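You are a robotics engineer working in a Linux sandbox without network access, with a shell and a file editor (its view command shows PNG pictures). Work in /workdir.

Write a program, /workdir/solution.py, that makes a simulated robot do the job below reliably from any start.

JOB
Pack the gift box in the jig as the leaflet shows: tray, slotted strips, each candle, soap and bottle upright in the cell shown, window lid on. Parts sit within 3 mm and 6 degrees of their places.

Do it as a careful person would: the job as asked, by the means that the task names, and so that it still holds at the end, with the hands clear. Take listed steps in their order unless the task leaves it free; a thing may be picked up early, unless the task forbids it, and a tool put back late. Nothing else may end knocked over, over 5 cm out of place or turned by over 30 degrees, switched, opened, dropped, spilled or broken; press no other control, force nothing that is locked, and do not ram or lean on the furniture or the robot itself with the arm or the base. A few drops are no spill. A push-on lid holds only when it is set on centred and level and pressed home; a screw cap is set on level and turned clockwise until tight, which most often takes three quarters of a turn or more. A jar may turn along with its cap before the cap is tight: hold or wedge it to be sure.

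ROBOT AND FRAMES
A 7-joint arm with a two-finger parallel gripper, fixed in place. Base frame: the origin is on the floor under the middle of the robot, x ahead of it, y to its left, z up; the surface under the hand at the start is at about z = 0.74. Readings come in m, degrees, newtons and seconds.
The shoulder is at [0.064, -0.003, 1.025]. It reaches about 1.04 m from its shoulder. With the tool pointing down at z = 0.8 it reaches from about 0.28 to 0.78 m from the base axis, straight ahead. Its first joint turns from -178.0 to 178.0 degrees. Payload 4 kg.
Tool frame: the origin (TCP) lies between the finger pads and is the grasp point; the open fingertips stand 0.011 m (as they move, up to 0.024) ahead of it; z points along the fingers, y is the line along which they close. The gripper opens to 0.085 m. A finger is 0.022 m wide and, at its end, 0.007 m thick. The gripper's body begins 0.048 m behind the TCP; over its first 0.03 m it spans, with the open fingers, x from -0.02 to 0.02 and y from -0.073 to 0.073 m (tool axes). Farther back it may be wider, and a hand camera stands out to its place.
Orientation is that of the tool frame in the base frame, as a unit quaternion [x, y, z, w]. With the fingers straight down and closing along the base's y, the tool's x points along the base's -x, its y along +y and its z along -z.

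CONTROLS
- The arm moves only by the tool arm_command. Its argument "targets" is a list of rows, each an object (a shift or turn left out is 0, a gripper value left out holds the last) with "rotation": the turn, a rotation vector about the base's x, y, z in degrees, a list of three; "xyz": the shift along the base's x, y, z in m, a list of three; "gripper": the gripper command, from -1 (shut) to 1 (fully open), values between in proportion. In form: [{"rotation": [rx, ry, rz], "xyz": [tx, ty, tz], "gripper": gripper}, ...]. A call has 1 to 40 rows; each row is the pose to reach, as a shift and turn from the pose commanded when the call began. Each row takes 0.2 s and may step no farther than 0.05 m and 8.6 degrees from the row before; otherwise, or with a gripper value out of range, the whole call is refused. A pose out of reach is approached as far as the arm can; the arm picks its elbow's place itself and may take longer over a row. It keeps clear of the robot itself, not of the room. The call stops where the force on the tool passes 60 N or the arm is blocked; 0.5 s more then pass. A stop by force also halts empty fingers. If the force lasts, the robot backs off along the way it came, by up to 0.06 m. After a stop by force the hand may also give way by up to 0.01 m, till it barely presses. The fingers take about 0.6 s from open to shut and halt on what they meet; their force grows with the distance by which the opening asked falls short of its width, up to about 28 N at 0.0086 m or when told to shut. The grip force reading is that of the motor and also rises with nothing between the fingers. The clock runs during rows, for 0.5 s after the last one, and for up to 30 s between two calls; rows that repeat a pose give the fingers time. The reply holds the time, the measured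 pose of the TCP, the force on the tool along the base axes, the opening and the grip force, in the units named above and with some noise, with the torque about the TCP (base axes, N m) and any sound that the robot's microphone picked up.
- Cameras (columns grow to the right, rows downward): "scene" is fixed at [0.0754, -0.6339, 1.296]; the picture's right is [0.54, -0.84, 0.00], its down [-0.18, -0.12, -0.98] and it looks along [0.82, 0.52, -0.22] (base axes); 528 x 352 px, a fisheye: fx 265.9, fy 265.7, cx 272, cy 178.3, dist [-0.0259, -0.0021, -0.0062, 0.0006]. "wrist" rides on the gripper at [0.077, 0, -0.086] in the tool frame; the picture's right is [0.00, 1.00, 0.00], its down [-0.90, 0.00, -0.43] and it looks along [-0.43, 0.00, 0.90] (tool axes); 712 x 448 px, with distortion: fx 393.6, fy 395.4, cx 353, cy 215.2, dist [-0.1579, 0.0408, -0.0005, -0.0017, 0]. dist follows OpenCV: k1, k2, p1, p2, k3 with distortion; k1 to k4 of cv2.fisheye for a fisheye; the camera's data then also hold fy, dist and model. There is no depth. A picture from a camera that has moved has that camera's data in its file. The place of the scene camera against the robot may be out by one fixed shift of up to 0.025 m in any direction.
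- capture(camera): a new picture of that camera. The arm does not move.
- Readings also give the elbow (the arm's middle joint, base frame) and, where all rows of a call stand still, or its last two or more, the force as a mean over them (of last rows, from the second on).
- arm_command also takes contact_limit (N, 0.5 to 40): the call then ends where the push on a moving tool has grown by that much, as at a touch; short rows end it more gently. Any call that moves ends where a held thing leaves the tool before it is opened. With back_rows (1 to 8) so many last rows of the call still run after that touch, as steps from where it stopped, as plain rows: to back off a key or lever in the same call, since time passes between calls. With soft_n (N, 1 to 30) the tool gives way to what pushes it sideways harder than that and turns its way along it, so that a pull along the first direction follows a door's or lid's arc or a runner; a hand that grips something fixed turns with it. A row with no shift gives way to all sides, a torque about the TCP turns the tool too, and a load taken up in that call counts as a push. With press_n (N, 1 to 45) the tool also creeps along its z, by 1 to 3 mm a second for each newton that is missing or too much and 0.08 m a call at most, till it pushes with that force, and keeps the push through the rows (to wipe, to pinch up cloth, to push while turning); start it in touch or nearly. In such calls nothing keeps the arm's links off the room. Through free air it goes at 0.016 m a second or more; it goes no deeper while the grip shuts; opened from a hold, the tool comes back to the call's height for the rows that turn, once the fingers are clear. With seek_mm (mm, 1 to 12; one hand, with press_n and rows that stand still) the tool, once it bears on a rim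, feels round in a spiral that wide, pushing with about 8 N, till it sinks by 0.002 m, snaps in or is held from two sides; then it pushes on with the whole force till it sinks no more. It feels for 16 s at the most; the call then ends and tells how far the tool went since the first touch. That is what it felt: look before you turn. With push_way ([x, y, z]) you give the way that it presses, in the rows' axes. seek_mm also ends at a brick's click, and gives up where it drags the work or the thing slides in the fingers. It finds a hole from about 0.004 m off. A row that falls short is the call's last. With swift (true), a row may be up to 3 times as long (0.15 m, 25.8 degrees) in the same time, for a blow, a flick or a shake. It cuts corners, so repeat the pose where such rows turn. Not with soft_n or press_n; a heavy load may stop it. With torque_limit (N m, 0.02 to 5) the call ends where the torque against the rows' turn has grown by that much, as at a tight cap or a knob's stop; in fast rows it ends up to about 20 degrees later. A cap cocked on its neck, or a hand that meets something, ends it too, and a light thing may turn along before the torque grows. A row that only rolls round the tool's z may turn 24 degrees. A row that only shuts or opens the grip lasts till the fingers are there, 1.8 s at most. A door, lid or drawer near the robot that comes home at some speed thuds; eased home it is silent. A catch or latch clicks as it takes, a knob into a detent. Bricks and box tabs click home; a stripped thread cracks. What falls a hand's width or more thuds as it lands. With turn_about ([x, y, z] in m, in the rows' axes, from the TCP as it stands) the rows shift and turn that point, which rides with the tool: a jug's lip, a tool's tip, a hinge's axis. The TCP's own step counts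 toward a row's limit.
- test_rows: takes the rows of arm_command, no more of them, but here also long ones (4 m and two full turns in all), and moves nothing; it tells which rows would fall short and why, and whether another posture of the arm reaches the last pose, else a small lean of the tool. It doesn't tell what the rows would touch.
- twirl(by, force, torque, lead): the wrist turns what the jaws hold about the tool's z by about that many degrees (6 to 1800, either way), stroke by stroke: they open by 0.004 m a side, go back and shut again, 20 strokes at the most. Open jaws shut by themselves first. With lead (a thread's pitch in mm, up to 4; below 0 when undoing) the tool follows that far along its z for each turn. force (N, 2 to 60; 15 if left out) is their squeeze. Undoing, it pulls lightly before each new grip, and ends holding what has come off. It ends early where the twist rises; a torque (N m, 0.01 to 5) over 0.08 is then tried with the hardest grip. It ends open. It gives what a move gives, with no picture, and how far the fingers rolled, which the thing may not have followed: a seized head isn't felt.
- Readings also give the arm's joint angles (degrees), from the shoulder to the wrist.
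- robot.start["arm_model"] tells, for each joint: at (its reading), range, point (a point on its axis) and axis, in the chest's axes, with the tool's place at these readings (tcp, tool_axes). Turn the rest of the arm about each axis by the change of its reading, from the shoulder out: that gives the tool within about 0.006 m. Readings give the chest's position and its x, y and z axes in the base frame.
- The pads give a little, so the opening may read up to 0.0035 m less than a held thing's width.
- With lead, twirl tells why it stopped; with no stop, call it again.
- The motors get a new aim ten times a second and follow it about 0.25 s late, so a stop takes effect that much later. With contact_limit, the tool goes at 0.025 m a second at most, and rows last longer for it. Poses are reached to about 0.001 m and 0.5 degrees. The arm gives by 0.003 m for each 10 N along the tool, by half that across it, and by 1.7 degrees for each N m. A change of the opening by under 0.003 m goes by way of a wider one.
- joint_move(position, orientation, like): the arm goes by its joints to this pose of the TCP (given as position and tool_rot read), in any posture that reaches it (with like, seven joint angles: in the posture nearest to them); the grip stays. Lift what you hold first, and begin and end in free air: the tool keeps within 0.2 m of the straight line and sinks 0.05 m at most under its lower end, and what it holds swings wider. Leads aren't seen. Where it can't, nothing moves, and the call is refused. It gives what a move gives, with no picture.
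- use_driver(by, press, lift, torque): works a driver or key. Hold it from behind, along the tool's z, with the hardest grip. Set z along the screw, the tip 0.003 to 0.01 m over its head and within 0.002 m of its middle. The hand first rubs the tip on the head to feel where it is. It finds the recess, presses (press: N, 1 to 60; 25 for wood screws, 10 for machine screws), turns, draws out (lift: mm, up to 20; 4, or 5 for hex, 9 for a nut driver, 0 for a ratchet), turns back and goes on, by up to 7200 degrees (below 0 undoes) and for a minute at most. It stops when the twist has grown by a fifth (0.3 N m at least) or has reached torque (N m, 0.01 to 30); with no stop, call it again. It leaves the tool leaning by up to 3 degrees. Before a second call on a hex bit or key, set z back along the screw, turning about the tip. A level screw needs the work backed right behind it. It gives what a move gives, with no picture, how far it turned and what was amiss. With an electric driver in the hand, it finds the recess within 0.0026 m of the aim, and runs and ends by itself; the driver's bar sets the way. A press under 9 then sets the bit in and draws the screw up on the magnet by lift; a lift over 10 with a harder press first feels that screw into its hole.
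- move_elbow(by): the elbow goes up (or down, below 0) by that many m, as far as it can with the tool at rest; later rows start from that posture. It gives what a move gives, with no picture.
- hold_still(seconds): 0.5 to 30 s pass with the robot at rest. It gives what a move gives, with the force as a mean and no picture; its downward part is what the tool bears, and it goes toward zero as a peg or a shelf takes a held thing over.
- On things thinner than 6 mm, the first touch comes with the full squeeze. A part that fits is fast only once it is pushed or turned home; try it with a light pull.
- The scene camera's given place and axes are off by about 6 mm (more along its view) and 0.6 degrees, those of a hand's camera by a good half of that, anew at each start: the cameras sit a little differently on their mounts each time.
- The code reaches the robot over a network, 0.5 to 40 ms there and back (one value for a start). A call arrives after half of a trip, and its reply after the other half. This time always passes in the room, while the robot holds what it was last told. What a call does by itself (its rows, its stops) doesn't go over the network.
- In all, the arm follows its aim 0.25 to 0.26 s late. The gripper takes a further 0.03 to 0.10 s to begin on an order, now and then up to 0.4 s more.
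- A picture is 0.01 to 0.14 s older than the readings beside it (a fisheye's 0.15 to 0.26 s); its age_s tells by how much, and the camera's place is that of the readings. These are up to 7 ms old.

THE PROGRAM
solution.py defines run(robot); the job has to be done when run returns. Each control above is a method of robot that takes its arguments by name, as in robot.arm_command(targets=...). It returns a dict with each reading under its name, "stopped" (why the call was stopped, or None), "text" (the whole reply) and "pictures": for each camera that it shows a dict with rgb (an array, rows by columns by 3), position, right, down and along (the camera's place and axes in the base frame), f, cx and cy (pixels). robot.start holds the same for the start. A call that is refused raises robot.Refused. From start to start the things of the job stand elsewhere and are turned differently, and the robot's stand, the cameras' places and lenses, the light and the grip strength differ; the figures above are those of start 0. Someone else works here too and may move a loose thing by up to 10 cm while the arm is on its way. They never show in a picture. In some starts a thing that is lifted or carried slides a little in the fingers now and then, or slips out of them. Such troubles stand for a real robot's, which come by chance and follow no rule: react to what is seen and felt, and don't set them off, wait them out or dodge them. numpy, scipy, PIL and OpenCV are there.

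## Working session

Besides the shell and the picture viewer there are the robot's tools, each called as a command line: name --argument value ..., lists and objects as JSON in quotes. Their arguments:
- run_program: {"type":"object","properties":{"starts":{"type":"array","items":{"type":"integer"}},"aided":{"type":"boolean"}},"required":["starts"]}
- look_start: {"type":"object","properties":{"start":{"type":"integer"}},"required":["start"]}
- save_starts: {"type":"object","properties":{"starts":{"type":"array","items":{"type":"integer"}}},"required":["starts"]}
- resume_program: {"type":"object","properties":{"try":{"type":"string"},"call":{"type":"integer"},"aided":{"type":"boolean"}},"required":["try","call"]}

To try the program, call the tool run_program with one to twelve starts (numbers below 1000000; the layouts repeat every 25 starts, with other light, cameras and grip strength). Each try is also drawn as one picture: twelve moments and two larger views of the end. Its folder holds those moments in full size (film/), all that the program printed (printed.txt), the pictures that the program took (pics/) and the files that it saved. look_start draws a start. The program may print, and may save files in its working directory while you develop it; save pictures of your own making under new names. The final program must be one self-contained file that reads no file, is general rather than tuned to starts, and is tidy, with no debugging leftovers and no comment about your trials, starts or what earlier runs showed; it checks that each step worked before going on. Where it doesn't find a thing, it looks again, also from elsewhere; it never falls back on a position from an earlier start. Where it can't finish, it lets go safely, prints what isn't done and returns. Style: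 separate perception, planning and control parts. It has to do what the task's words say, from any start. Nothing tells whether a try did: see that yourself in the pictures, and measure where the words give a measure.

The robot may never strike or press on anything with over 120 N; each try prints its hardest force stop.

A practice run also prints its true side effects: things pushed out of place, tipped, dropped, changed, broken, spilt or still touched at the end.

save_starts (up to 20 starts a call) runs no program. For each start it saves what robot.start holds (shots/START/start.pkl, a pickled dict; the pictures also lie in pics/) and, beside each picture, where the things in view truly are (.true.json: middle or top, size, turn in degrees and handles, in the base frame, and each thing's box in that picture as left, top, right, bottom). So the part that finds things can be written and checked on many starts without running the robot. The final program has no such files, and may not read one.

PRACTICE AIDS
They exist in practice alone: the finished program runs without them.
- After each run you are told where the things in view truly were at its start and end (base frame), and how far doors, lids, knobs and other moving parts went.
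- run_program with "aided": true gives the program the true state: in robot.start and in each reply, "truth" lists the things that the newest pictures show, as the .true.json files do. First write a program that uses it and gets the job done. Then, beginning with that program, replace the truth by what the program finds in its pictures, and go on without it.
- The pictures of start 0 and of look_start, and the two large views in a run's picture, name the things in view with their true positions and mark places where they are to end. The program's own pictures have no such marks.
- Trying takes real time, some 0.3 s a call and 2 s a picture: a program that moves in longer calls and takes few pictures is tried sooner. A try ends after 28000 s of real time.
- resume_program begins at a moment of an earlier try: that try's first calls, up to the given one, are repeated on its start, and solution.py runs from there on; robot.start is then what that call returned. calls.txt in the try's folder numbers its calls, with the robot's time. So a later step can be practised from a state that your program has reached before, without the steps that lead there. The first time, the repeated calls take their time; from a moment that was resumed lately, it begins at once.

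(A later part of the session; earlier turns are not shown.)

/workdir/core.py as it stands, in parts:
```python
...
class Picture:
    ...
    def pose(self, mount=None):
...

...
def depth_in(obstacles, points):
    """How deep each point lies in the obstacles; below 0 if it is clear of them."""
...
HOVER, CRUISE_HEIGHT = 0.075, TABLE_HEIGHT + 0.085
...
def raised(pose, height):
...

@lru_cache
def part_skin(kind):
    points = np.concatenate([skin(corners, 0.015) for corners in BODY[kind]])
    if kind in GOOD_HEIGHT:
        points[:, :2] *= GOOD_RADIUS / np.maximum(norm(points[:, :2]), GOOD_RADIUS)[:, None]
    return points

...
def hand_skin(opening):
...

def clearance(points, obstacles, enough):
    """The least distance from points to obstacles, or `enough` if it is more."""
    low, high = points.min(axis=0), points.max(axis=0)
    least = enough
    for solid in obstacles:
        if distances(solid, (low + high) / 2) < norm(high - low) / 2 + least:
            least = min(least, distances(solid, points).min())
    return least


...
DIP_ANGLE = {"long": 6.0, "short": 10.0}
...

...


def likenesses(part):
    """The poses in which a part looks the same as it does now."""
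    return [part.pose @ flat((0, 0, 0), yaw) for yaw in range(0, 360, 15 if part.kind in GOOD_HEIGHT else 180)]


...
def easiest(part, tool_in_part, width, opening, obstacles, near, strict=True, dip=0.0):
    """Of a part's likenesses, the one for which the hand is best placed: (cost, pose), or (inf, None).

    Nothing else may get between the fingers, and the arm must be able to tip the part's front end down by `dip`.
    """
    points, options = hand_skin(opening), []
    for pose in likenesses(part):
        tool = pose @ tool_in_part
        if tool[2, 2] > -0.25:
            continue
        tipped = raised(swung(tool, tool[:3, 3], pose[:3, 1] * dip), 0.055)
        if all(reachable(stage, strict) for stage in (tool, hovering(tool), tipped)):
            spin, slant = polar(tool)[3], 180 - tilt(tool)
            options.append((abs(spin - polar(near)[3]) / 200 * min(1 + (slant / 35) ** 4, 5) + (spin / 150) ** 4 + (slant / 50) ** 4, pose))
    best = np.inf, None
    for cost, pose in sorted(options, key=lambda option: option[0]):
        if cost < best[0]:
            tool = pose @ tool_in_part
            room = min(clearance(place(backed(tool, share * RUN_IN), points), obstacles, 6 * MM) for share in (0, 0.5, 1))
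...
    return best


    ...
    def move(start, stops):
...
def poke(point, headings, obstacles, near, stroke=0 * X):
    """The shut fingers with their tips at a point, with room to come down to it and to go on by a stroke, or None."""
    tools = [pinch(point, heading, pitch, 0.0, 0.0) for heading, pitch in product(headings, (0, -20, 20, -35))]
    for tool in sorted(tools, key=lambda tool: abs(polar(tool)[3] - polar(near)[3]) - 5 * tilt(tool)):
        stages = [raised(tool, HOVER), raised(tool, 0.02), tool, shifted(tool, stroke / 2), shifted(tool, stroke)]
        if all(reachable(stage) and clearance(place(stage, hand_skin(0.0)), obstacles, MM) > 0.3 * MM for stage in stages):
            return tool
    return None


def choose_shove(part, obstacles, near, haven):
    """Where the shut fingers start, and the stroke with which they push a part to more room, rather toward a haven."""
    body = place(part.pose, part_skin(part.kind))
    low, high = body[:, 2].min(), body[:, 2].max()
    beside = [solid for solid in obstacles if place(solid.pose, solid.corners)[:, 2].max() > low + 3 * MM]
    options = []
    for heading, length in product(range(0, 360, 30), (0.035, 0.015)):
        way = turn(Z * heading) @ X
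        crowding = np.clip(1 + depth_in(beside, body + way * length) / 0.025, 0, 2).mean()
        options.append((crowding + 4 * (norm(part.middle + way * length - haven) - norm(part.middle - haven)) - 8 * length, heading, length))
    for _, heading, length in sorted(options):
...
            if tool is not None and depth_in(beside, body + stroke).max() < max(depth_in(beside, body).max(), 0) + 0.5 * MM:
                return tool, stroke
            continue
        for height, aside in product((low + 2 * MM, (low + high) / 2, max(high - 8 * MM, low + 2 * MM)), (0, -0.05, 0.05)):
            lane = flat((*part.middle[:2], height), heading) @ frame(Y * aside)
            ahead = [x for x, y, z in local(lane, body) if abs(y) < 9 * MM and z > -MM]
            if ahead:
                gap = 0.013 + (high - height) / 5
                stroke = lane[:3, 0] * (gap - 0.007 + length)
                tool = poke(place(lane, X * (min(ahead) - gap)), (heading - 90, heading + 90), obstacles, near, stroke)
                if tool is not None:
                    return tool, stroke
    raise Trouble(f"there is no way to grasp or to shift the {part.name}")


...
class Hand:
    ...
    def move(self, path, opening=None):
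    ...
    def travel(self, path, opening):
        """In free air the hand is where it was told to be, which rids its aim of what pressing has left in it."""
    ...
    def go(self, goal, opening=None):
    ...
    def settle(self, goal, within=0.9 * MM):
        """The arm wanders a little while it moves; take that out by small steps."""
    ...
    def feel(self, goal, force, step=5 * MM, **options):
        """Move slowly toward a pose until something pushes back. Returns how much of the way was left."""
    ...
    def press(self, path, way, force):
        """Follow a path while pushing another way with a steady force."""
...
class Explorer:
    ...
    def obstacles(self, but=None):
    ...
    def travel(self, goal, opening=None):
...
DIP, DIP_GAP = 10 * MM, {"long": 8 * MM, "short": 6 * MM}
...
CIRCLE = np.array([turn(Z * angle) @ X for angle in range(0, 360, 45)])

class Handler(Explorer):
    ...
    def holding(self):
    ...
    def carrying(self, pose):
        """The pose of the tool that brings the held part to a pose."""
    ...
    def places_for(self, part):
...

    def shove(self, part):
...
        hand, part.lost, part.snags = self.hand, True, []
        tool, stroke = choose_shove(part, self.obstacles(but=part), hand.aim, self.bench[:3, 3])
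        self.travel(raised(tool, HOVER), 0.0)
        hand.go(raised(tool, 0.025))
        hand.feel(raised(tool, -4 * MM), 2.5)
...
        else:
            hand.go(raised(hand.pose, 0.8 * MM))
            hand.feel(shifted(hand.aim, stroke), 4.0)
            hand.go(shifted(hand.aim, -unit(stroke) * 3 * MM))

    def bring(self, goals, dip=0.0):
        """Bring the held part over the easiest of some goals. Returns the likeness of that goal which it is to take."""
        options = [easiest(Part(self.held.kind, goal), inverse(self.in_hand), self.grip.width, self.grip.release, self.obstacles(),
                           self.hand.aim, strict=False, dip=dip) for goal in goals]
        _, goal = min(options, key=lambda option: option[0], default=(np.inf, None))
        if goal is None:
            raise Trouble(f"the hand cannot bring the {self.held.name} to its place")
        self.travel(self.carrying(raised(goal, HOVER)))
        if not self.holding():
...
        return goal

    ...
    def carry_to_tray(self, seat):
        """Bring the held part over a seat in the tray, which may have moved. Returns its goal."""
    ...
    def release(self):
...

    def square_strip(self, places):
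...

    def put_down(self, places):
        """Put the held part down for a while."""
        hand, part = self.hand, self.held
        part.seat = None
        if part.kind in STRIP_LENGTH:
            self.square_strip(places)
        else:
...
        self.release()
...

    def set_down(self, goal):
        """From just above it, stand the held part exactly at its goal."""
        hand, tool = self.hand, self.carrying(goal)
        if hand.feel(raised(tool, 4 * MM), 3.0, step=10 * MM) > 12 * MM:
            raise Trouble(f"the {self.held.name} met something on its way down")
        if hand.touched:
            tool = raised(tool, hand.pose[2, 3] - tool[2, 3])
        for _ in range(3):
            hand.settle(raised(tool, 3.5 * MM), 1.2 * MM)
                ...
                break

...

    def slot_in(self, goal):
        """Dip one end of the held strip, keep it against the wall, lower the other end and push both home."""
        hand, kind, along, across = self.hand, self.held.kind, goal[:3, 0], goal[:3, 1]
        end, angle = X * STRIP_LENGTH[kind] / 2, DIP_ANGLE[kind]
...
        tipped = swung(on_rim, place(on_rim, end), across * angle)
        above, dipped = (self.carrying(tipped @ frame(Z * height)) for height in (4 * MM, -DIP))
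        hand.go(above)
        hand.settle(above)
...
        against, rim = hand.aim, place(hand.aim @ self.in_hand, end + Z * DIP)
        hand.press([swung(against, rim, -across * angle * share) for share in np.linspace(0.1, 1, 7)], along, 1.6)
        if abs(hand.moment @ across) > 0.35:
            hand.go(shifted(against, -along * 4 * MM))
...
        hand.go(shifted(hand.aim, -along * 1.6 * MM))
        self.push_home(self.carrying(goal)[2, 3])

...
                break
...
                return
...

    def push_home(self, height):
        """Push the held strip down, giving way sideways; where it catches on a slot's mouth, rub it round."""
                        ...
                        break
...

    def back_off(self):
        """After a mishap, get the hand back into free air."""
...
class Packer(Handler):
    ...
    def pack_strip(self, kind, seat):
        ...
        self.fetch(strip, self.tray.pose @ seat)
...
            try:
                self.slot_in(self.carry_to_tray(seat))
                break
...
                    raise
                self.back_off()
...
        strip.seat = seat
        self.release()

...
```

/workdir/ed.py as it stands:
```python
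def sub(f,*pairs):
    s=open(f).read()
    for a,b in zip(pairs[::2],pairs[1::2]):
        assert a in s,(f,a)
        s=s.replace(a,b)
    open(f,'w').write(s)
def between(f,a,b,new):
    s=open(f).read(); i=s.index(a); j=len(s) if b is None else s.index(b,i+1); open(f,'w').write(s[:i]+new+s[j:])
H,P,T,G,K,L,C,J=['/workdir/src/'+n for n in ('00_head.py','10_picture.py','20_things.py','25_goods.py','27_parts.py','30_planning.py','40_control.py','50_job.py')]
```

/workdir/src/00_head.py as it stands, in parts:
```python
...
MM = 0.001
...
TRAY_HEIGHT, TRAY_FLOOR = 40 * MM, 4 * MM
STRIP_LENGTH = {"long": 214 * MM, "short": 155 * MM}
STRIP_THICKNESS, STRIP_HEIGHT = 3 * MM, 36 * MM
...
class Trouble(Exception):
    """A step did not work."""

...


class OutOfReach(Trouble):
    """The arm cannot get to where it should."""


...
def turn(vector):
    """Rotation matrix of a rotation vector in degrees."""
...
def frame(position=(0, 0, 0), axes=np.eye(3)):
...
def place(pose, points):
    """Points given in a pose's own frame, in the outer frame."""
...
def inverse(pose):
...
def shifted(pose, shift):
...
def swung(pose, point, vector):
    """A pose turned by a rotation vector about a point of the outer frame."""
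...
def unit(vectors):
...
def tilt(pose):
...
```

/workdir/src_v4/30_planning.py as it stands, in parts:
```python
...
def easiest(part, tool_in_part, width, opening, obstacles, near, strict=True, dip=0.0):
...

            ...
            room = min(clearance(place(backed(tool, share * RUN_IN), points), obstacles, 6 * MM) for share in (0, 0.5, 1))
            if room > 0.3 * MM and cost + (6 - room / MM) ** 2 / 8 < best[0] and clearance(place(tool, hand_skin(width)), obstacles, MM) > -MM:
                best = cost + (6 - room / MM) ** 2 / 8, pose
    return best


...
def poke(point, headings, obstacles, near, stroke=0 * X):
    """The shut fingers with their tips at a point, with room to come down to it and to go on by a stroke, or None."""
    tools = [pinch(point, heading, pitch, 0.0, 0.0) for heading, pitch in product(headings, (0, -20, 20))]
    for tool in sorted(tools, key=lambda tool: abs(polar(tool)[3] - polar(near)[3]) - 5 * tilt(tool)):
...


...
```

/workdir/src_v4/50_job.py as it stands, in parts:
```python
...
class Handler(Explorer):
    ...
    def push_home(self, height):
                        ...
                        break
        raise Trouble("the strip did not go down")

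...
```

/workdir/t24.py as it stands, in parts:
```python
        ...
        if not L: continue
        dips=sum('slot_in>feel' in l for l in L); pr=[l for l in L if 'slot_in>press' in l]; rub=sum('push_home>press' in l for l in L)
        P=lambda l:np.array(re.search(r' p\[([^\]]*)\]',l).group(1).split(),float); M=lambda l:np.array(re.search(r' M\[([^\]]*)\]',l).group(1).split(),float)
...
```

resume_program --try "030_start5" --call 51 --aided true

```text
start 5: the program ran to its end; ended at 351 s after 200 calls; force stops 0; side effects: gift long1 is still touched; picture: runs/039_start5/film.png
truly, at the start (base frame, m): kraft tray middle [0.677, 0.334, 0.766], turned -46.0 degrees; long strip middle [0.103, 0.681, 0.762], turned -51.0 degrees; long strip middle [0.129, 0.701, 0.762], turned -51.0 degrees; short strip middle [0.026, 0.618, 0.762], turned -51.0 degrees; short strip middle [0.052, 0.639, 0.762], turned -51.0 degrees; short strip middle [0.078, 0.66, 0.762], turned -51.0 degrees; green candle middle [0.239, 0.399, 0.766], turned -60.0 degrees; oil bottle middle [0.541, 0.251, 0.776], turned -95.0 degrees; pink soap middle [0.603, 0.215, 0.773], turned -46.0 degrees; green candle middle [0.636, 0.167, 0.772], turned 44.0 degrees; oil bottle middle [0.434, 0.152, 0.774], turned -158.0 degrees; pink soap middle [0.596, 0.519, 0.767], turned -67.0 degrees; green candle middle [0.777, 0.147, 0.766], turned 64.0 degrees; oil bottle middle [0.611, 0.065, 0.774], turned -167.0 degrees; pink soap middle [0.424, 0.277, 0.773], turned 0.0 degrees; green candle middle [0.341, 0.327, 0.766], turned 143.0 degrees
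truly, at the end (base frame, m): kraft tray middle [0.383, 0.504, 0.774], turned -45.0 degrees; long strip middle [0.103, 0.681, 0.762], turned -51.0 degrees; long strip middle [0.397, 0.526, 0.842], turned -45.0 degrees; short strip middle [0.026, 0.618, 0.762], turned -51.0 degrees; short strip middle [0.052, 0.639, 0.762], turned -51.0 degrees; short strip middle [0.078, 0.66, 0.762], turned -51.0 degrees; green candle middle [0.239, 0.399, 0.766], turned -60.0 degrees; oil bottle middle [0.541, 0.251, 0.776], turned -95.0 degrees; pink soap middle [0.603, 0.215, 0.773], turned -46.0 degrees; green candle middle [0.636, 0.167, 0.772], turned 44.0 degrees; oil bottle middle [0.434, 0.152, 0.774], turned -158.0 degrees; pink soap middle [0.596, 0.519, 0.767], turned -67.0 degrees; green candle middle [0.777, 0.147, 0.766], turned 64.0 degrees; oil bottle middle [0.611, 0.065, 0.774], turned -167.0 degrees; pink soap middle [0.424, 0.277, 0.773], turned 0.0 degrees; green candle middle [0.341, 0.327, 0.766], turned 143.0 degrees
```

```bash
cd /workdir && grep "TRIAL\|TRUTH\|TROUBLE\|slot_in>press" runs/039_start5/log.txt | sed 's/slot_in>//; s/ t[0-9]* / /; s/array//g; s/ w[0-9.]* *$//; s/ e\[[^]]*\] [0-9.]*//' | cut -c1-100 | head -110
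```

```text
TRIAL 0 2.5 0
#63 press n13 p[43.2 28.1 79.3] F[-2.4 1.4 0.6] M[-0.03 -0.06 0.07]
#64 press n7 p[39.6 29. 75.7] F[-1.3 0.3 -3.2] M[-0.06 -0.55 0.01]
#65 press n3 p[39.5 28.9 75.7] F[-0.9 -0.9 -2.2] M[-0. -0.52 0.1 ]
#66 press n3 p[39.5 29. 75.7] F[-2.4 -0.2 -3.3] M[0.02 -0.18 -0.04]
TROUBLE the strip did not go down | slot_in
TRUTH FAIL [-2. 29. 53.] 2 [([0., 0., 20.])]
TRIAL 0 -2.5 0
#79 press n13 p[43.9 23. 78.2] F[-1.9 1.7 0.5] M[-0.04 -0.04 0.09]
#80 press n7 p[40. 23.7 74. ] F[-3.4 0.5 -2.8] M[-0.04 -0.49 0.04]
#81 press n3 p[39.8 23.7 74. ] F[-1.7 -0.2 -3.4] M[-0.03 -0.52 0.13]
#82 press n3 p[39.8 23.8 73.9] F[-1.4 1.5 -4. ] M[-0.05 -0.26 0.04]
TROUBLE the strip did not go down | slot_in
TRUTH FAIL [-1. 24. 53.] 3 [([0., 0., 20.])]
TRIAL 2 2 0.3
#97 press n13 p[43.5 29.8 77.7] F[-1.7 0.5 -0.2] M[0. -0.03 0.03]
#98 press n7 p[40.1 29.8 73.5] F[-2.1 0.9 -4.4] M[-0.08 -0.52 -0.06]
#99 press n3 p[40.1 29.4 73.4] F[-2.2 0.7 -3.8] M[0.03 -0.35 0.12]
#100 press n3 p[40.1 29.8 73.4] F[-0.6 1.8 -4.7] M[-0.02 -0.42 -0.1 ]
#101 press n3 p[40. 29.2 73.4] F[-1.8 -0.8 -3.1] M[0.05 -0.24 0.15]
TROUBLE the strip did not go down | slot_in
TRUTH FAIL [-0. 28. 52.] 3 [([0., 0., 20.])]
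TRIAL -2 -2 -0.3
#115 press n13 p[43.7 23.9 77.9] F[-1.6 1.2 0.1] M[-0.02 -0.06 0.06]
#116 press n7 p[40.2 24.5 73.8] F[-2. 0.8 -4.4] M[-0.06 -0.48 0.01]
#117 press n3 p[40.1 24.4 73.8] F[-2. 0.3 -2.8] M[0.02 -0.57 0.19]
#118 press n3 p[40.1 24.5 73.8] F[-1.8 1.4 -3.6] M[-0.08 -0.35 -0.06]
#119 press n3 p[40.1 24.4 73.6] F[-1.9 -1.2 -3.9] M[-0.02 -0.29 0.24]
TROUBLE the strip did not go down | slot_in
TRUTH FAIL [-1. 24. 52.] 3 [([1., -0., 20.])]
TRIAL 0 0 0.8
#134 press n13 p[45.7 25.3 80.4] F[0.8 -0.1 -0.1] M[-0.02 0.04 0. ]
#135 press n7 p[42. 25.8 73.6] F[-3.5 -0.3 0.3] M[-0.01 -0.18 0.1 ]
TRUTH OK [1. 25. 42.] 2 [([1., -0., 20.])]
TRIAL 0 0 -0.8
#153 press n13 p[47.3 25.9 80.9] F[-1.4 0.5 1.1] M[-0.02 -0.06 0.07]
#154 press n7 p[43.1 26.1 75. ] F[-1.7 1.5 -1.2] M[-0.03 -0.15 -0.16]
TRUTH OK [3. 26. 43.] 0 [([1., -0., 20.])]
TRIAL 0 3.5 0
#166 press n13 p[44.4 28.8 80.9] F[-1.4 1.4 -0.3] M[-0.03 -0.04 0.08]
#167 press n7 p[40.8 29.2 77. ] F[-2.5 0.4 -4.3] M[0.01 -0.49 -0.01]
#168 press n3 p[40.7 29.3 76.5] F[-1.5 -1.2 -3.7] M[-0. -0.44 0.12]
#169 press n3 p[41.1 29. 75.9] F[-1.4 1. -3. ] M[-0.04 -0.37 -0.05]
#170 press n3 p[40.8 27.8 76. ] F[-1.4 -0.7 -1.3] M[0. -0.25 0.01]
TRUTH OK [-2. 28. 49.] 5 [([0., -1., 20.])]
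TRIAL 0 -3.5 0
#185 press n13 p[46.7 23.9 79.9] F[-3.6 -1.1 -1.1] M[0.07 -0.04 -0.11]
#186 press n7 p[43.2 24.1 73.3] F[-2.8 -1.3 -0.2] M[0.06 -0.12 0.02]
TRUTH OK [2. 24. 44.] 1 [([1., -2., 20.])]
TRIAL 0 0 1.2
#198 press n13 p[46.2 25.7 81. ] F[0. 0.7 0.2] M[-0.01 -0. 0.04]
#199 press n7 p[44.1 25.2 76.1] F[-2.8 -0.1 -2. ] M[-0.03 -0.47 -0.01]
#200 press n3 p[43.9 25.1 76.1] F[-1.3 0.6 -1.9] M[-0. -0.42 0.2 ]
#201 press n3 p[44. 25.5 76. ] F[-2.2 1.2 -3.9] M[-0.02 -0.27 -0.07]
TROUBLE the strip did not go down | slot_in
TRUTH FAIL [3. 25. 53.] 3 [([2., 0., 20.])]
TRIAL 0 0 -1.2
#215 press n13 p[47.2 25.5 80.1] F[-1.8 -0.4 0.5] M[-0.01 -0.01 0. ]
#216 press n7 p[44.3 25.3 73.6] F[-2.9 1.8 -0.8] M[-0.09 -0.14 -0.06]
TRUTH OK [2. 26. 44.] 1 [([1., -0., 20.])]
TRIAL 0 2 -0.5
#229 press n13 p[47.2 27.4 80.1] F[0.4 -0.7 -0. ] M[-0.04 0.01 0. ]
#230 press n7 p[44.9 27.1 73.4] F[-2.8 0. -1.2] M[0.01 -0.03 -0.01]
TRUTH OK [3. 28. 44.] 1 [([2., 0., 20.])]
TRIAL 0 -2 0.5
#244 press n13 p[47.6 24. 79.9] F[-1.2 0.8 0.3] M[0. -0.04 0.04]
#245 press n7 p[44. 24.7 73.2] F[-1.8 -0.3 -0.4] M[0.04 -0.07 0.14]
TRUTH OK [3. 25. 43.] 0 [([2., -1., 20.])]
```

```bash
cd /workdir && sed -n 62,65p runs/039_start5/calls.txt && python3 - <<'E'
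from ed import *
sub(H,'''class OutOfReach(Trouble):''','''class Misfit(Trouble):
    """A strip has caught on its way in."""


class OutOfReach(Trouble):''')
between(J,'    def slot_in(','    def push_home(','''    def slot_in(self, goal):
        """Dip one end of the held strip, keep it against the wall, lower the other end and push both home."""
        hand, kind, along, across = self.hand, self.held.kind, goal[:3, 0], goal[:3, 1]
        end, angle = X * STRIP_LENGTH[kind] / 2, DIP_ANGLE[kind]
        on_rim = shifted(goal, Z * (TRAY_HEIGHT - TRAY_FLOOR) - along * DIP_GAP[kind])
        tipped = swung(on_rim, place(on_rim, end), across * angle)
        above, dipped = (self.carrying(tipped @ frame(Z * height)) for height in (4 * MM, -DIP))
        hand.go(above)
        hand.settle(above)
        if hand.feel(dipped, 3.0, step=7 * MM) > 3 * MM:
            raise Misfit("the strip's first end missed its place")
        self.meet_wall(along, across)
        against, rim = hand.aim, place(hand.aim @ self.in_hand, end + Z * DIP)
        hand.press([swung(against, rim, -across * angle * share) for share in np.linspace(0.1, 1, 7)], along, 1.6)
        if abs(hand.moment @ across) > 0.35:
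            hand.go(shifted(against, -along * 4 * MM))
            raise Misfit("the strip's second end missed its place")
        hand.go(shifted(hand.aim, -along * 1.6 * MM))
        self.push_home(self.carrying(goal)[2, 3])

    def meet_wall(self, along, across):
        """Push the held strip's dipped end against the wall. A long one taps along it until it sinks into its groove."""
        hand, start, depths = self.hand, self.hand.aim, []
        for side in GROOVE_TAPS if self.held.kind == "long" else [0]:
            if side or depths:
                back = shifted(hand.aim, -along * 5 * MM) if depths else start
                aside = shifted(back, across * (side - (back[:3, 3] - start[:3, 3]) @ across))
                hand.move([back, aside])
            hand.press([hand.aim] * 4, along, 1.6)
            depths.append((hand.pose[:3, 3] - start[:3, 3]) @ along)
            if depths[-1] > DIP_GAP[self.held.kind] + 12 * MM:
                break
            if self.held.kind == "short" or depths[-1] > min(depths) + 1.8 * MM:
                return
        hand.go(shifted(hand.aim, -along * 5 * MM))
        raise Misfit("the strip's first end did not find its place on the wall")

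''')
sub(J,'CIRCLE = ','GROOVE_TAPS = np.array([4, 0, -2, 2, -4, 4]) * MM\nCIRCLE = ',
'raise Trouble("the strip did not go down")','raise Misfit("the strip did not go down")',
'''        self.travel(self.carrying(raised(goal, HOVER)))
''','''        self.travel(self.carrying(raised(goal, HOVER)))
        if not self.holding():
            raise Trouble(f"the {self.held.name} has slipped out of the fingers")
''',
'''        self.slot_in(self.carry_to_tray(seat))
        strip.seat = seat
''','''        for tries_left in (2, 1, 0):
            try:
                self.slot_in(self.carry_to_tray(seat))
                break
            except Misfit:
                if not (tries_left and self.holding()):
                    raise
                self.back_off()
                self.square_strip([pose for pose in self.places_for(strip) if tilt(pose) < 45])
        strip.seat = seat
''')
between(J,'    def square_strip(','    def set_down(','''    def square_strip(self, places):
        """Press the held strip onto a support, so that it sits squarely in the fingers."""
        hand, tool = self.hand, self.carrying(self.bring(places))
        hand.go(raised(tool, 0.035))
        hand.feel(raised(tool, -0.012), 10.0, soft_n=1.0)
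        excess = hand.pose[2, 3] - tool[2, 3]
        hand.settle(raised(tool, excess + 0.5 * MM), 1.2 * MM)
        self.in_hand = inverse(hand.pose) @ raised(hand.pose @ self.in_hand, -excess)

    def put_down(self, places):
        """Put the held part down for a while."""
        hand, part = self.hand, self.held
        part.seat = None
        if part.kind in STRIP_LENGTH:
            self.square_strip(places)
        else:
            tool = self.carrying(self.bring(places))
            hand.go(raised(tool, 0.035))
            hand.feel(raised(tool, -0.015), 3.0, step=7 * MM)
        self.release()
        part.lost, part.fresh = part in (self.tray, self.lid), lies_flat(part)

''')
# drag
between(J,'    def shove(','    def bring(','''    def shove(self, part):
        """Push a part out of a place where it cannot be grasped; a flat strip is dragged under the fingertips."""
        hand, part.lost, part.snags = self.hand, True, []
        tool, stroke = choose_shove(part, self.obstacles(but=part), hand.aim, self.bench[:3, 3])
        self.travel(raised(tool, HOVER), 0.0)
        hand.go(raised(tool, 0.025))
        hand.feel(raised(tool, -4 * MM), 2.5)
        if lies_flat(part):
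            hand.press([shifted(hand.aim, stroke * share) for share in np.linspace(0, 1, 9)], -Z, 4.0)
            hand.go(raised(hand.aim, 0.01))
        else:
            hand.go(raised(hand.pose, 0.8 * MM))
            hand.feel(shifted(hand.aim, stroke), 4.0)
            hand.go(shifted(hand.aim, -unit(stroke) * 3 * MM))

''')
sub(L,'''def likenesses(part):''','''def lies_flat(part):
    return part.kind in STRIP_LENGTH and abs(part.pose[2, 1]) > 0.9


def likenesses(part):''',
'product(headings, (0, -20, 20))]','product(headings, (0, -20, 20, -35))]',
'''    for _, heading, length in sorted(options):
''','''    for _, heading, length in sorted(options):
        if lies_flat(part):
            stroke = turn(Z * heading) @ X * length
            tool = poke(part.middle + Z * STRIP_THICKNESS, range(0, 360, 30), obstacles, near, stroke)
            if tool is not None and depth_in(beside, raised_points(body + stroke)).max() < MM:
                return tool, stroke
            continue
''')
sub(L,'depth_in(beside, raised_points(body + stroke)).max() < MM','depth_in(beside, body + stroke).max() < max(depth_in(beside, body).max(), 0) + 0.5 * MM',
'''            if room > 0.3 * MM and cost + (6 - room / MM) ** 2 / 8 < best[0] and clearance(place(tool, hand_skin(width)), obstacles, MM) > -MM:
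                best = cost + (6 - room / MM) ** 2 / 8, pose
''','''            cost += (6 - room / MM) ** 2 / 8
            if room > 0.3 * MM and cost < best[0] and clearance(place(tool, closing_skin(width, opening)), obstacles, MM) > -0.7 * MM:
                best = cost, pose
''',
'''def clearance(points, obstacles, enough):''','''@lru_cache
def closing_skin(width, opening):
    return np.concatenate([hand_skin(between) for between in np.arange(width, opening, 3 * MM)])


def clearance(points, obstacles, enough):''')
E
sed -i 's/^_NAMES = \(.*\) - {/_NAMES = \1 - {/' dev.py
python3 t23.py long,short 12 32 2>&1 | grep "32/1[045]/\|32/9/\|Error\|line"
```

```text
62 95.0 s arm_command
63 98.1 s arm_command
64 100.0 s arm_command
65 101.2 s arm_command
32/9/41 long [-220.  -51.    1.] tilt 84 | None | None 13s | shove [-220.  -51.    4.] [-25.  25.   0.] 0s
32/9/48 long [129.   0.  21.] tilt 123 | None | None 12s | shove [ 147. -125.   11.] [12. 44. -0.] 0s
32/9/55 long [142.  20.   0.] tilt 40 | None | None 16s | shove [113. 119.   0.] [ 31. -31.  -0.] 1s
32/9/62 long [152.  19.   4.] tilt 19 | 6.1 w3/34 lift18 [-2. 28.  4.] t0 | None 1s | shove [ 120. -100.    4.] [12. 43. -0.] 0s
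32/10/41 long [-303.  -38.    3.] tilt 80 | None | None 18s | shove [-303.  -38.    6.] [25. 25.  0.] 0s
32/10/48 long [-304.  -38.    2.] tilt 90 | None | None 18s | shove [-304.  -38.    5.] [25. 25. -0.] 0s
32/10/55 long [-326.  -36.   -0.] tilt 90 | None | None 17s | shove [-326.  -36.    3.] [25. 25. -0.] 0s
32/10/62 long [-326.  -36.   -0.] tilt 90 | None | None 19s | shove [-326.  -36.    3.] [25. 25. -0.] 0s
32/10/69 long [-326.  -37.   -0.] tilt 90 | None | None 18s | shove [-326.  -37.    3.] [25. 25.  0.] 0s
32/10/76 long [-331.  -36.   -0.] tilt 90 | None | None 18s | shove [-331.  -36.    3.] [25. 25. -0.] 0s
32/14/38 long [-321.  -52.   -0.] tilt 90 | None | None 11s | shove [-322.  -54.    6.] [30. 18.  0.] 0s
32/14/45 long [-319.  -50.   -0.] tilt 90 | None | None 10s | shove [-320.  -51.    7.] [30. 18. -0.] 0s
32/14/52 long [-342.  -46.   -0.] tilt 90 | None | None 9s | shove [-342.  -47.    6.] [30. 18. -0.] 0s
32/14/59 long [-355.  -46.   -0.] tilt 90 | None | None 10s | shove [-355.  -48.    6.] [30. 18. -0.] 0s
32/14/66 long [-362.  -43.   -0.] tilt 90 | None | None 10s | shove [-362.  -45.    6.] [35.  0.  0.] 0s
32/14/73 long [-374.  -40.    2.] tilt 97 | None | None 10s | shove [-374.  -42.    8.] [35.  0. -0.] 0s
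32/15/42 short [-320.  -99.    8.] tilt 0 | 4.7 w3/18 lift0 [2. 1. 4.] t0 | None 0s | shove [-338. -111.   22.] [37. 21. -0.] 0s
32/15/52 short [-246.  -58.   -0.] tilt 90 | None | None 5s | shove [-247.  -59.    6.] [35.  0. -0.] 0s
32/15/60 short [83.  7. 31.] tilt 0 | 6.6 w3/14 lift0 [0. 1. 4.] t0 | None 1s | shove [99.  7. 41.] [-43.  -0.   0.] 0s
```

```bash
cd /workdir && ls && wc -l src/*.py && cat src/00_head.py
```

```text
a.log
base0.py
build.py
cfg.py
core.py
data.py
dev.py
dv.py
e.py
ed.py
exp
fault.py
fitjig.py
geo.py
kin.py
ld.py
lg.sh
mock.log
mock.py
mock2.py
mont.py
pics
res.py
runs
settle_stats.py
shots
solution.py
src
src_v1
src_v2
src_v3
src_v4
start0
t.py
t1.py
t10.py
t11.py
t12.py
t13.py
t14.py
t15.py
t16.py
t17.py
t18.py
t19.py
t2.py
t20.py
t21.py
t22.py
t23.py
t24.py
t25.py
t26.py
t3.py
t4.py
t5.py
t6.py
t7.py
t8.py
t9.py
tg.py
tr.py
tr.sh
tt.py
v
x5.npy
   191 src/00_head.py
   388 src/10_picture.py
   156 src/20_things.py
   220 src/25_goods.py
   248 src/26_tumbled.py
    98 src/27_parts.py
   426 src/30_planning.py
   109 src/40_control.py
   644 src/50_job.py
  2480 total
"""Pack a gift box: tray into the jig, slotted strips, twelve goods as the leaflet shows, lid on.

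The file has four parts:
  perception  finds the things in the wrist camera's pictures and reads the leaflet,
  planning    chooses grasps and viewpoints that the arm reaches without touching anything,
  control     moves the arm and the gripper,
  the job     strings these together, checks every step and repeats what did not work.
Lengths are in metres, angles in degrees, and a pose is a 4 x 4 matrix in the base frame.
"""
from collections import Counter, namedtuple
from contextlib import suppress
from copy import copy
from dataclasses import dataclass, field
from functools import lru_cache, partial
from itertools import permutations, product

import cv2
import numpy as np
from scipy.spatial.transform import Rotation

MM = 0.001
X, Y, Z = np.eye(3)

# Every part has its origin in the middle of its underside and its x along its length;
# the jig has it on top of its board. Pairs are half a length and half a width.
TABLE_HEIGHT = 0.74
MAT_THICKNESS = 6 * MM
PAD_CORNERS, PAD_THICKNESS = np.array([(-135.0, -89.0), (135.0, 281.0)]) * MM, 12 * MM
JIG_HALF, JIG_THICKNESS, JIG_BEVEL = np.array([140.0, 110.0]) * MM, 14 * MM, 1.5 * MM
BLOCK_OUTER, BLOCK_HEIGHT = np.array([130.4, 100.8]) * MM, 11.8 * MM
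BLOCK_HALF_LENGTH, BLOCK_WIDTH, BLOCK_SPREAD = 25 * MM, 15 * MM, 70 * MM
TRAY_HALF, TRAY_STEP = np.array([113.5, 84.0]) * MM, 20 * MM
RIM_OUTER, RIM_INNER = np.array([110.0, 80.5]) * MM, np.array([104.5, 78.0]) * MM
TRAY_HEIGHT, TRAY_FLOOR = 40 * MM, 4 * MM
STRIP_LENGTH = {"long": 214 * MM, "short": 155 * MM}
STRIP_THICKNESS, STRIP_HEIGHT = 3 * MM, 36 * MM
STRIP_PITCH, STRIP_FOOT = 33 * MM, 4 * MM
CELL, SLOT_WIDTH = 53 * MM, 4 * MM
SLOTS = {"long": ((-CELL, 0, CELL), 19 * MM, 35 * MM), "short": ((-CELL / 2, CELL / 2), 1 * MM, 17 * MM)}
GOOD_RADIUS = 19 * MM
GOOD_HEIGHT = {"candle": 52 * MM, "soap": 54 * MM, "bottle": 60 * MM}
CAP_RADIUS, CAP_FACE_RADIUS, CAP_FOOT, BOTTLE_SHOULDER = 11 * MM, 10.35 * MM, 43 * MM, 32 * MM
BOTTLE_LABEL, SOAP_BAND, SOAP_RADIUS = (6.5 * MM, 29 * MM), (16 * MM, 35 * MM), 18.75 * MM
LID_HALF, LID_HEIGHT, LID_FRAME = np.array([114.5, 85.0]) * MM, 51 * MM, 12.2 * MM
RIBBON_HALF, BOW_HALF, BOW_HEIGHT = 6 * MM, np.array([41.0, 9.0]) * MM, 18 * MM
HEIGHT = {"tray": TRAY_HEIGHT, "long": STRIP_HEIGHT, "short": STRIP_HEIGHT, "lid": LID_HEIGHT, **GOOD_HEIGHT}
LEAFLET_LEAN, LEAFLET_SIZE = 30.0, np.array([0.41, 0.31])
PLAN_HALF, PLAN_CENTRE = np.array([41.0, 32.2]) * MM, np.array([310.0, 45.0]) * MM


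class Trouble(Exception):
    """A step did not work."""


class Misfit(Trouble):
    """A strip has caught on its way in."""


class OutOfReach(Trouble):
    """The arm cannot get to where it should."""


@dataclass(eq=False)
class Part:
    """A thing to be packed. Once it is, `seat` is its pose in the tray.

    It is `lost` while its pose is only a guess, and `fresh` when that pose needs no second look.
    `snags` are the places at which the fingers have failed to take it.
    """
    kind: str
    pose: np.ndarray
    seat: np.ndarray = None
    lost: bool = False
    fresh: bool = False
    snags: list = field(default_factory=list)

    @property
    def name(self):
        return f"{self.kind} strip" if self.kind in STRIP_LENGTH else self.kind

    @property
    def middle(self):
        return place(self.pose, Z * HEIGHT[self.kind] / 2)

    @property
    def top(self):
        return place(self.pose, Z * HEIGHT[self.kind])


# ======================================================================================
# Geometry
# ======================================================================================

def turn(vector):
    """Rotation matrix of a rotation vector in degrees."""
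    return cv2.Rodrigues(np.radians(np.asarray(vector, float)))[0]


def turn_vector(matrix):
    return Rotation.from_matrix(matrix).as_rotvec(degrees=True)


def frame(position=(0, 0, 0), axes=np.eye(3)):
    pose = np.eye(4)
    pose[:3, :3], pose[:3, 3] = axes, position
    return pose


def flat(position, yaw=0.0):
    return frame(position, turn(Z * yaw))


def place(pose, points):
    """Points given in a pose's own frame, in the outer frame."""
    return np.asarray(points, float) @ pose[:3, :3].T + pose[:3, 3]


def local(pose, points):
    """Points given in the outer frame, in a pose's own frame."""
    return (np.asarray(points, float) - pose[:3, 3]) @ pose[:3, :3]


def inverse(pose):
    return frame(local(pose, (0, 0, 0)), pose[:3, :3].T)


def shifted(pose, shift):
    return frame(pose[:3, 3] + shift, pose[:3, :3])


def swung(pose, point, vector):
    """A pose turned by a rotation vector about a point of the outer frame."""
    return frame(point, turn(vector)) @ shifted(pose, -np.asarray(point))


def norm(vectors):
    return np.linalg.norm(vectors, axis=-1)


def unit(vectors):
    return vectors / np.maximum(norm(vectors), 1e-12)[..., None]


def wrap(angle, period=360):
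    return (angle + period / 2) % period - period / 2


def bearing(vector):
    return np.degrees(np.arctan2(vector[1], vector[0]))


def angle_between(a, b):
    return np.degrees(np.arccos(np.clip(unit(a) @ unit(b), -1, 1)))


def tilt(pose):
    return angle_between(pose[:3, 2], Z)


def level(pose, height=None):
    """A pose turned upright, and brought to a height if one is given."""
    return flat((*pose[:2, 3], pose[2, 3] if height is None else height), bearing(pose[:3, 0]))


def pointing(position, axis, side=X):
    """A pose with its z along `axis` and its x as near to `side` as may be."""
    z = unit(np.asarray(axis, float))
    y = unit(np.cross(z, side if abs(z @ side) < 0.99 else Z))
    return frame(position, np.column_stack([np.cross(y, z), y, z]))


def apart(a, b):
    """Distance and angle between two poses."""
    return norm(a[:3, 3] - b[:3, 3]), norm(turn_vector(a[:3, :3].T @ b[:3, :3]))


def blend(a, b, share):
    swing = turn_vector(b[:3, :3] @ a[:3, :3].T)
    return frame(a[:3, 3] + share * (b[:3, 3] - a[:3, 3]), turn(share * swing) @ a[:3, :3])


def upturn(kind):
    """What turns a part upside down in its own place."""
    return frame(Z * HEIGHT[kind], turn(X * 180))


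def fingertip(opening):
    """How far the fingertips stand ahead of the TCP; they move on an arc."""
    return np.sqrt(0.0575 ** 2 - (opening / 2 - 0.0057) ** 2) - 0.033
```

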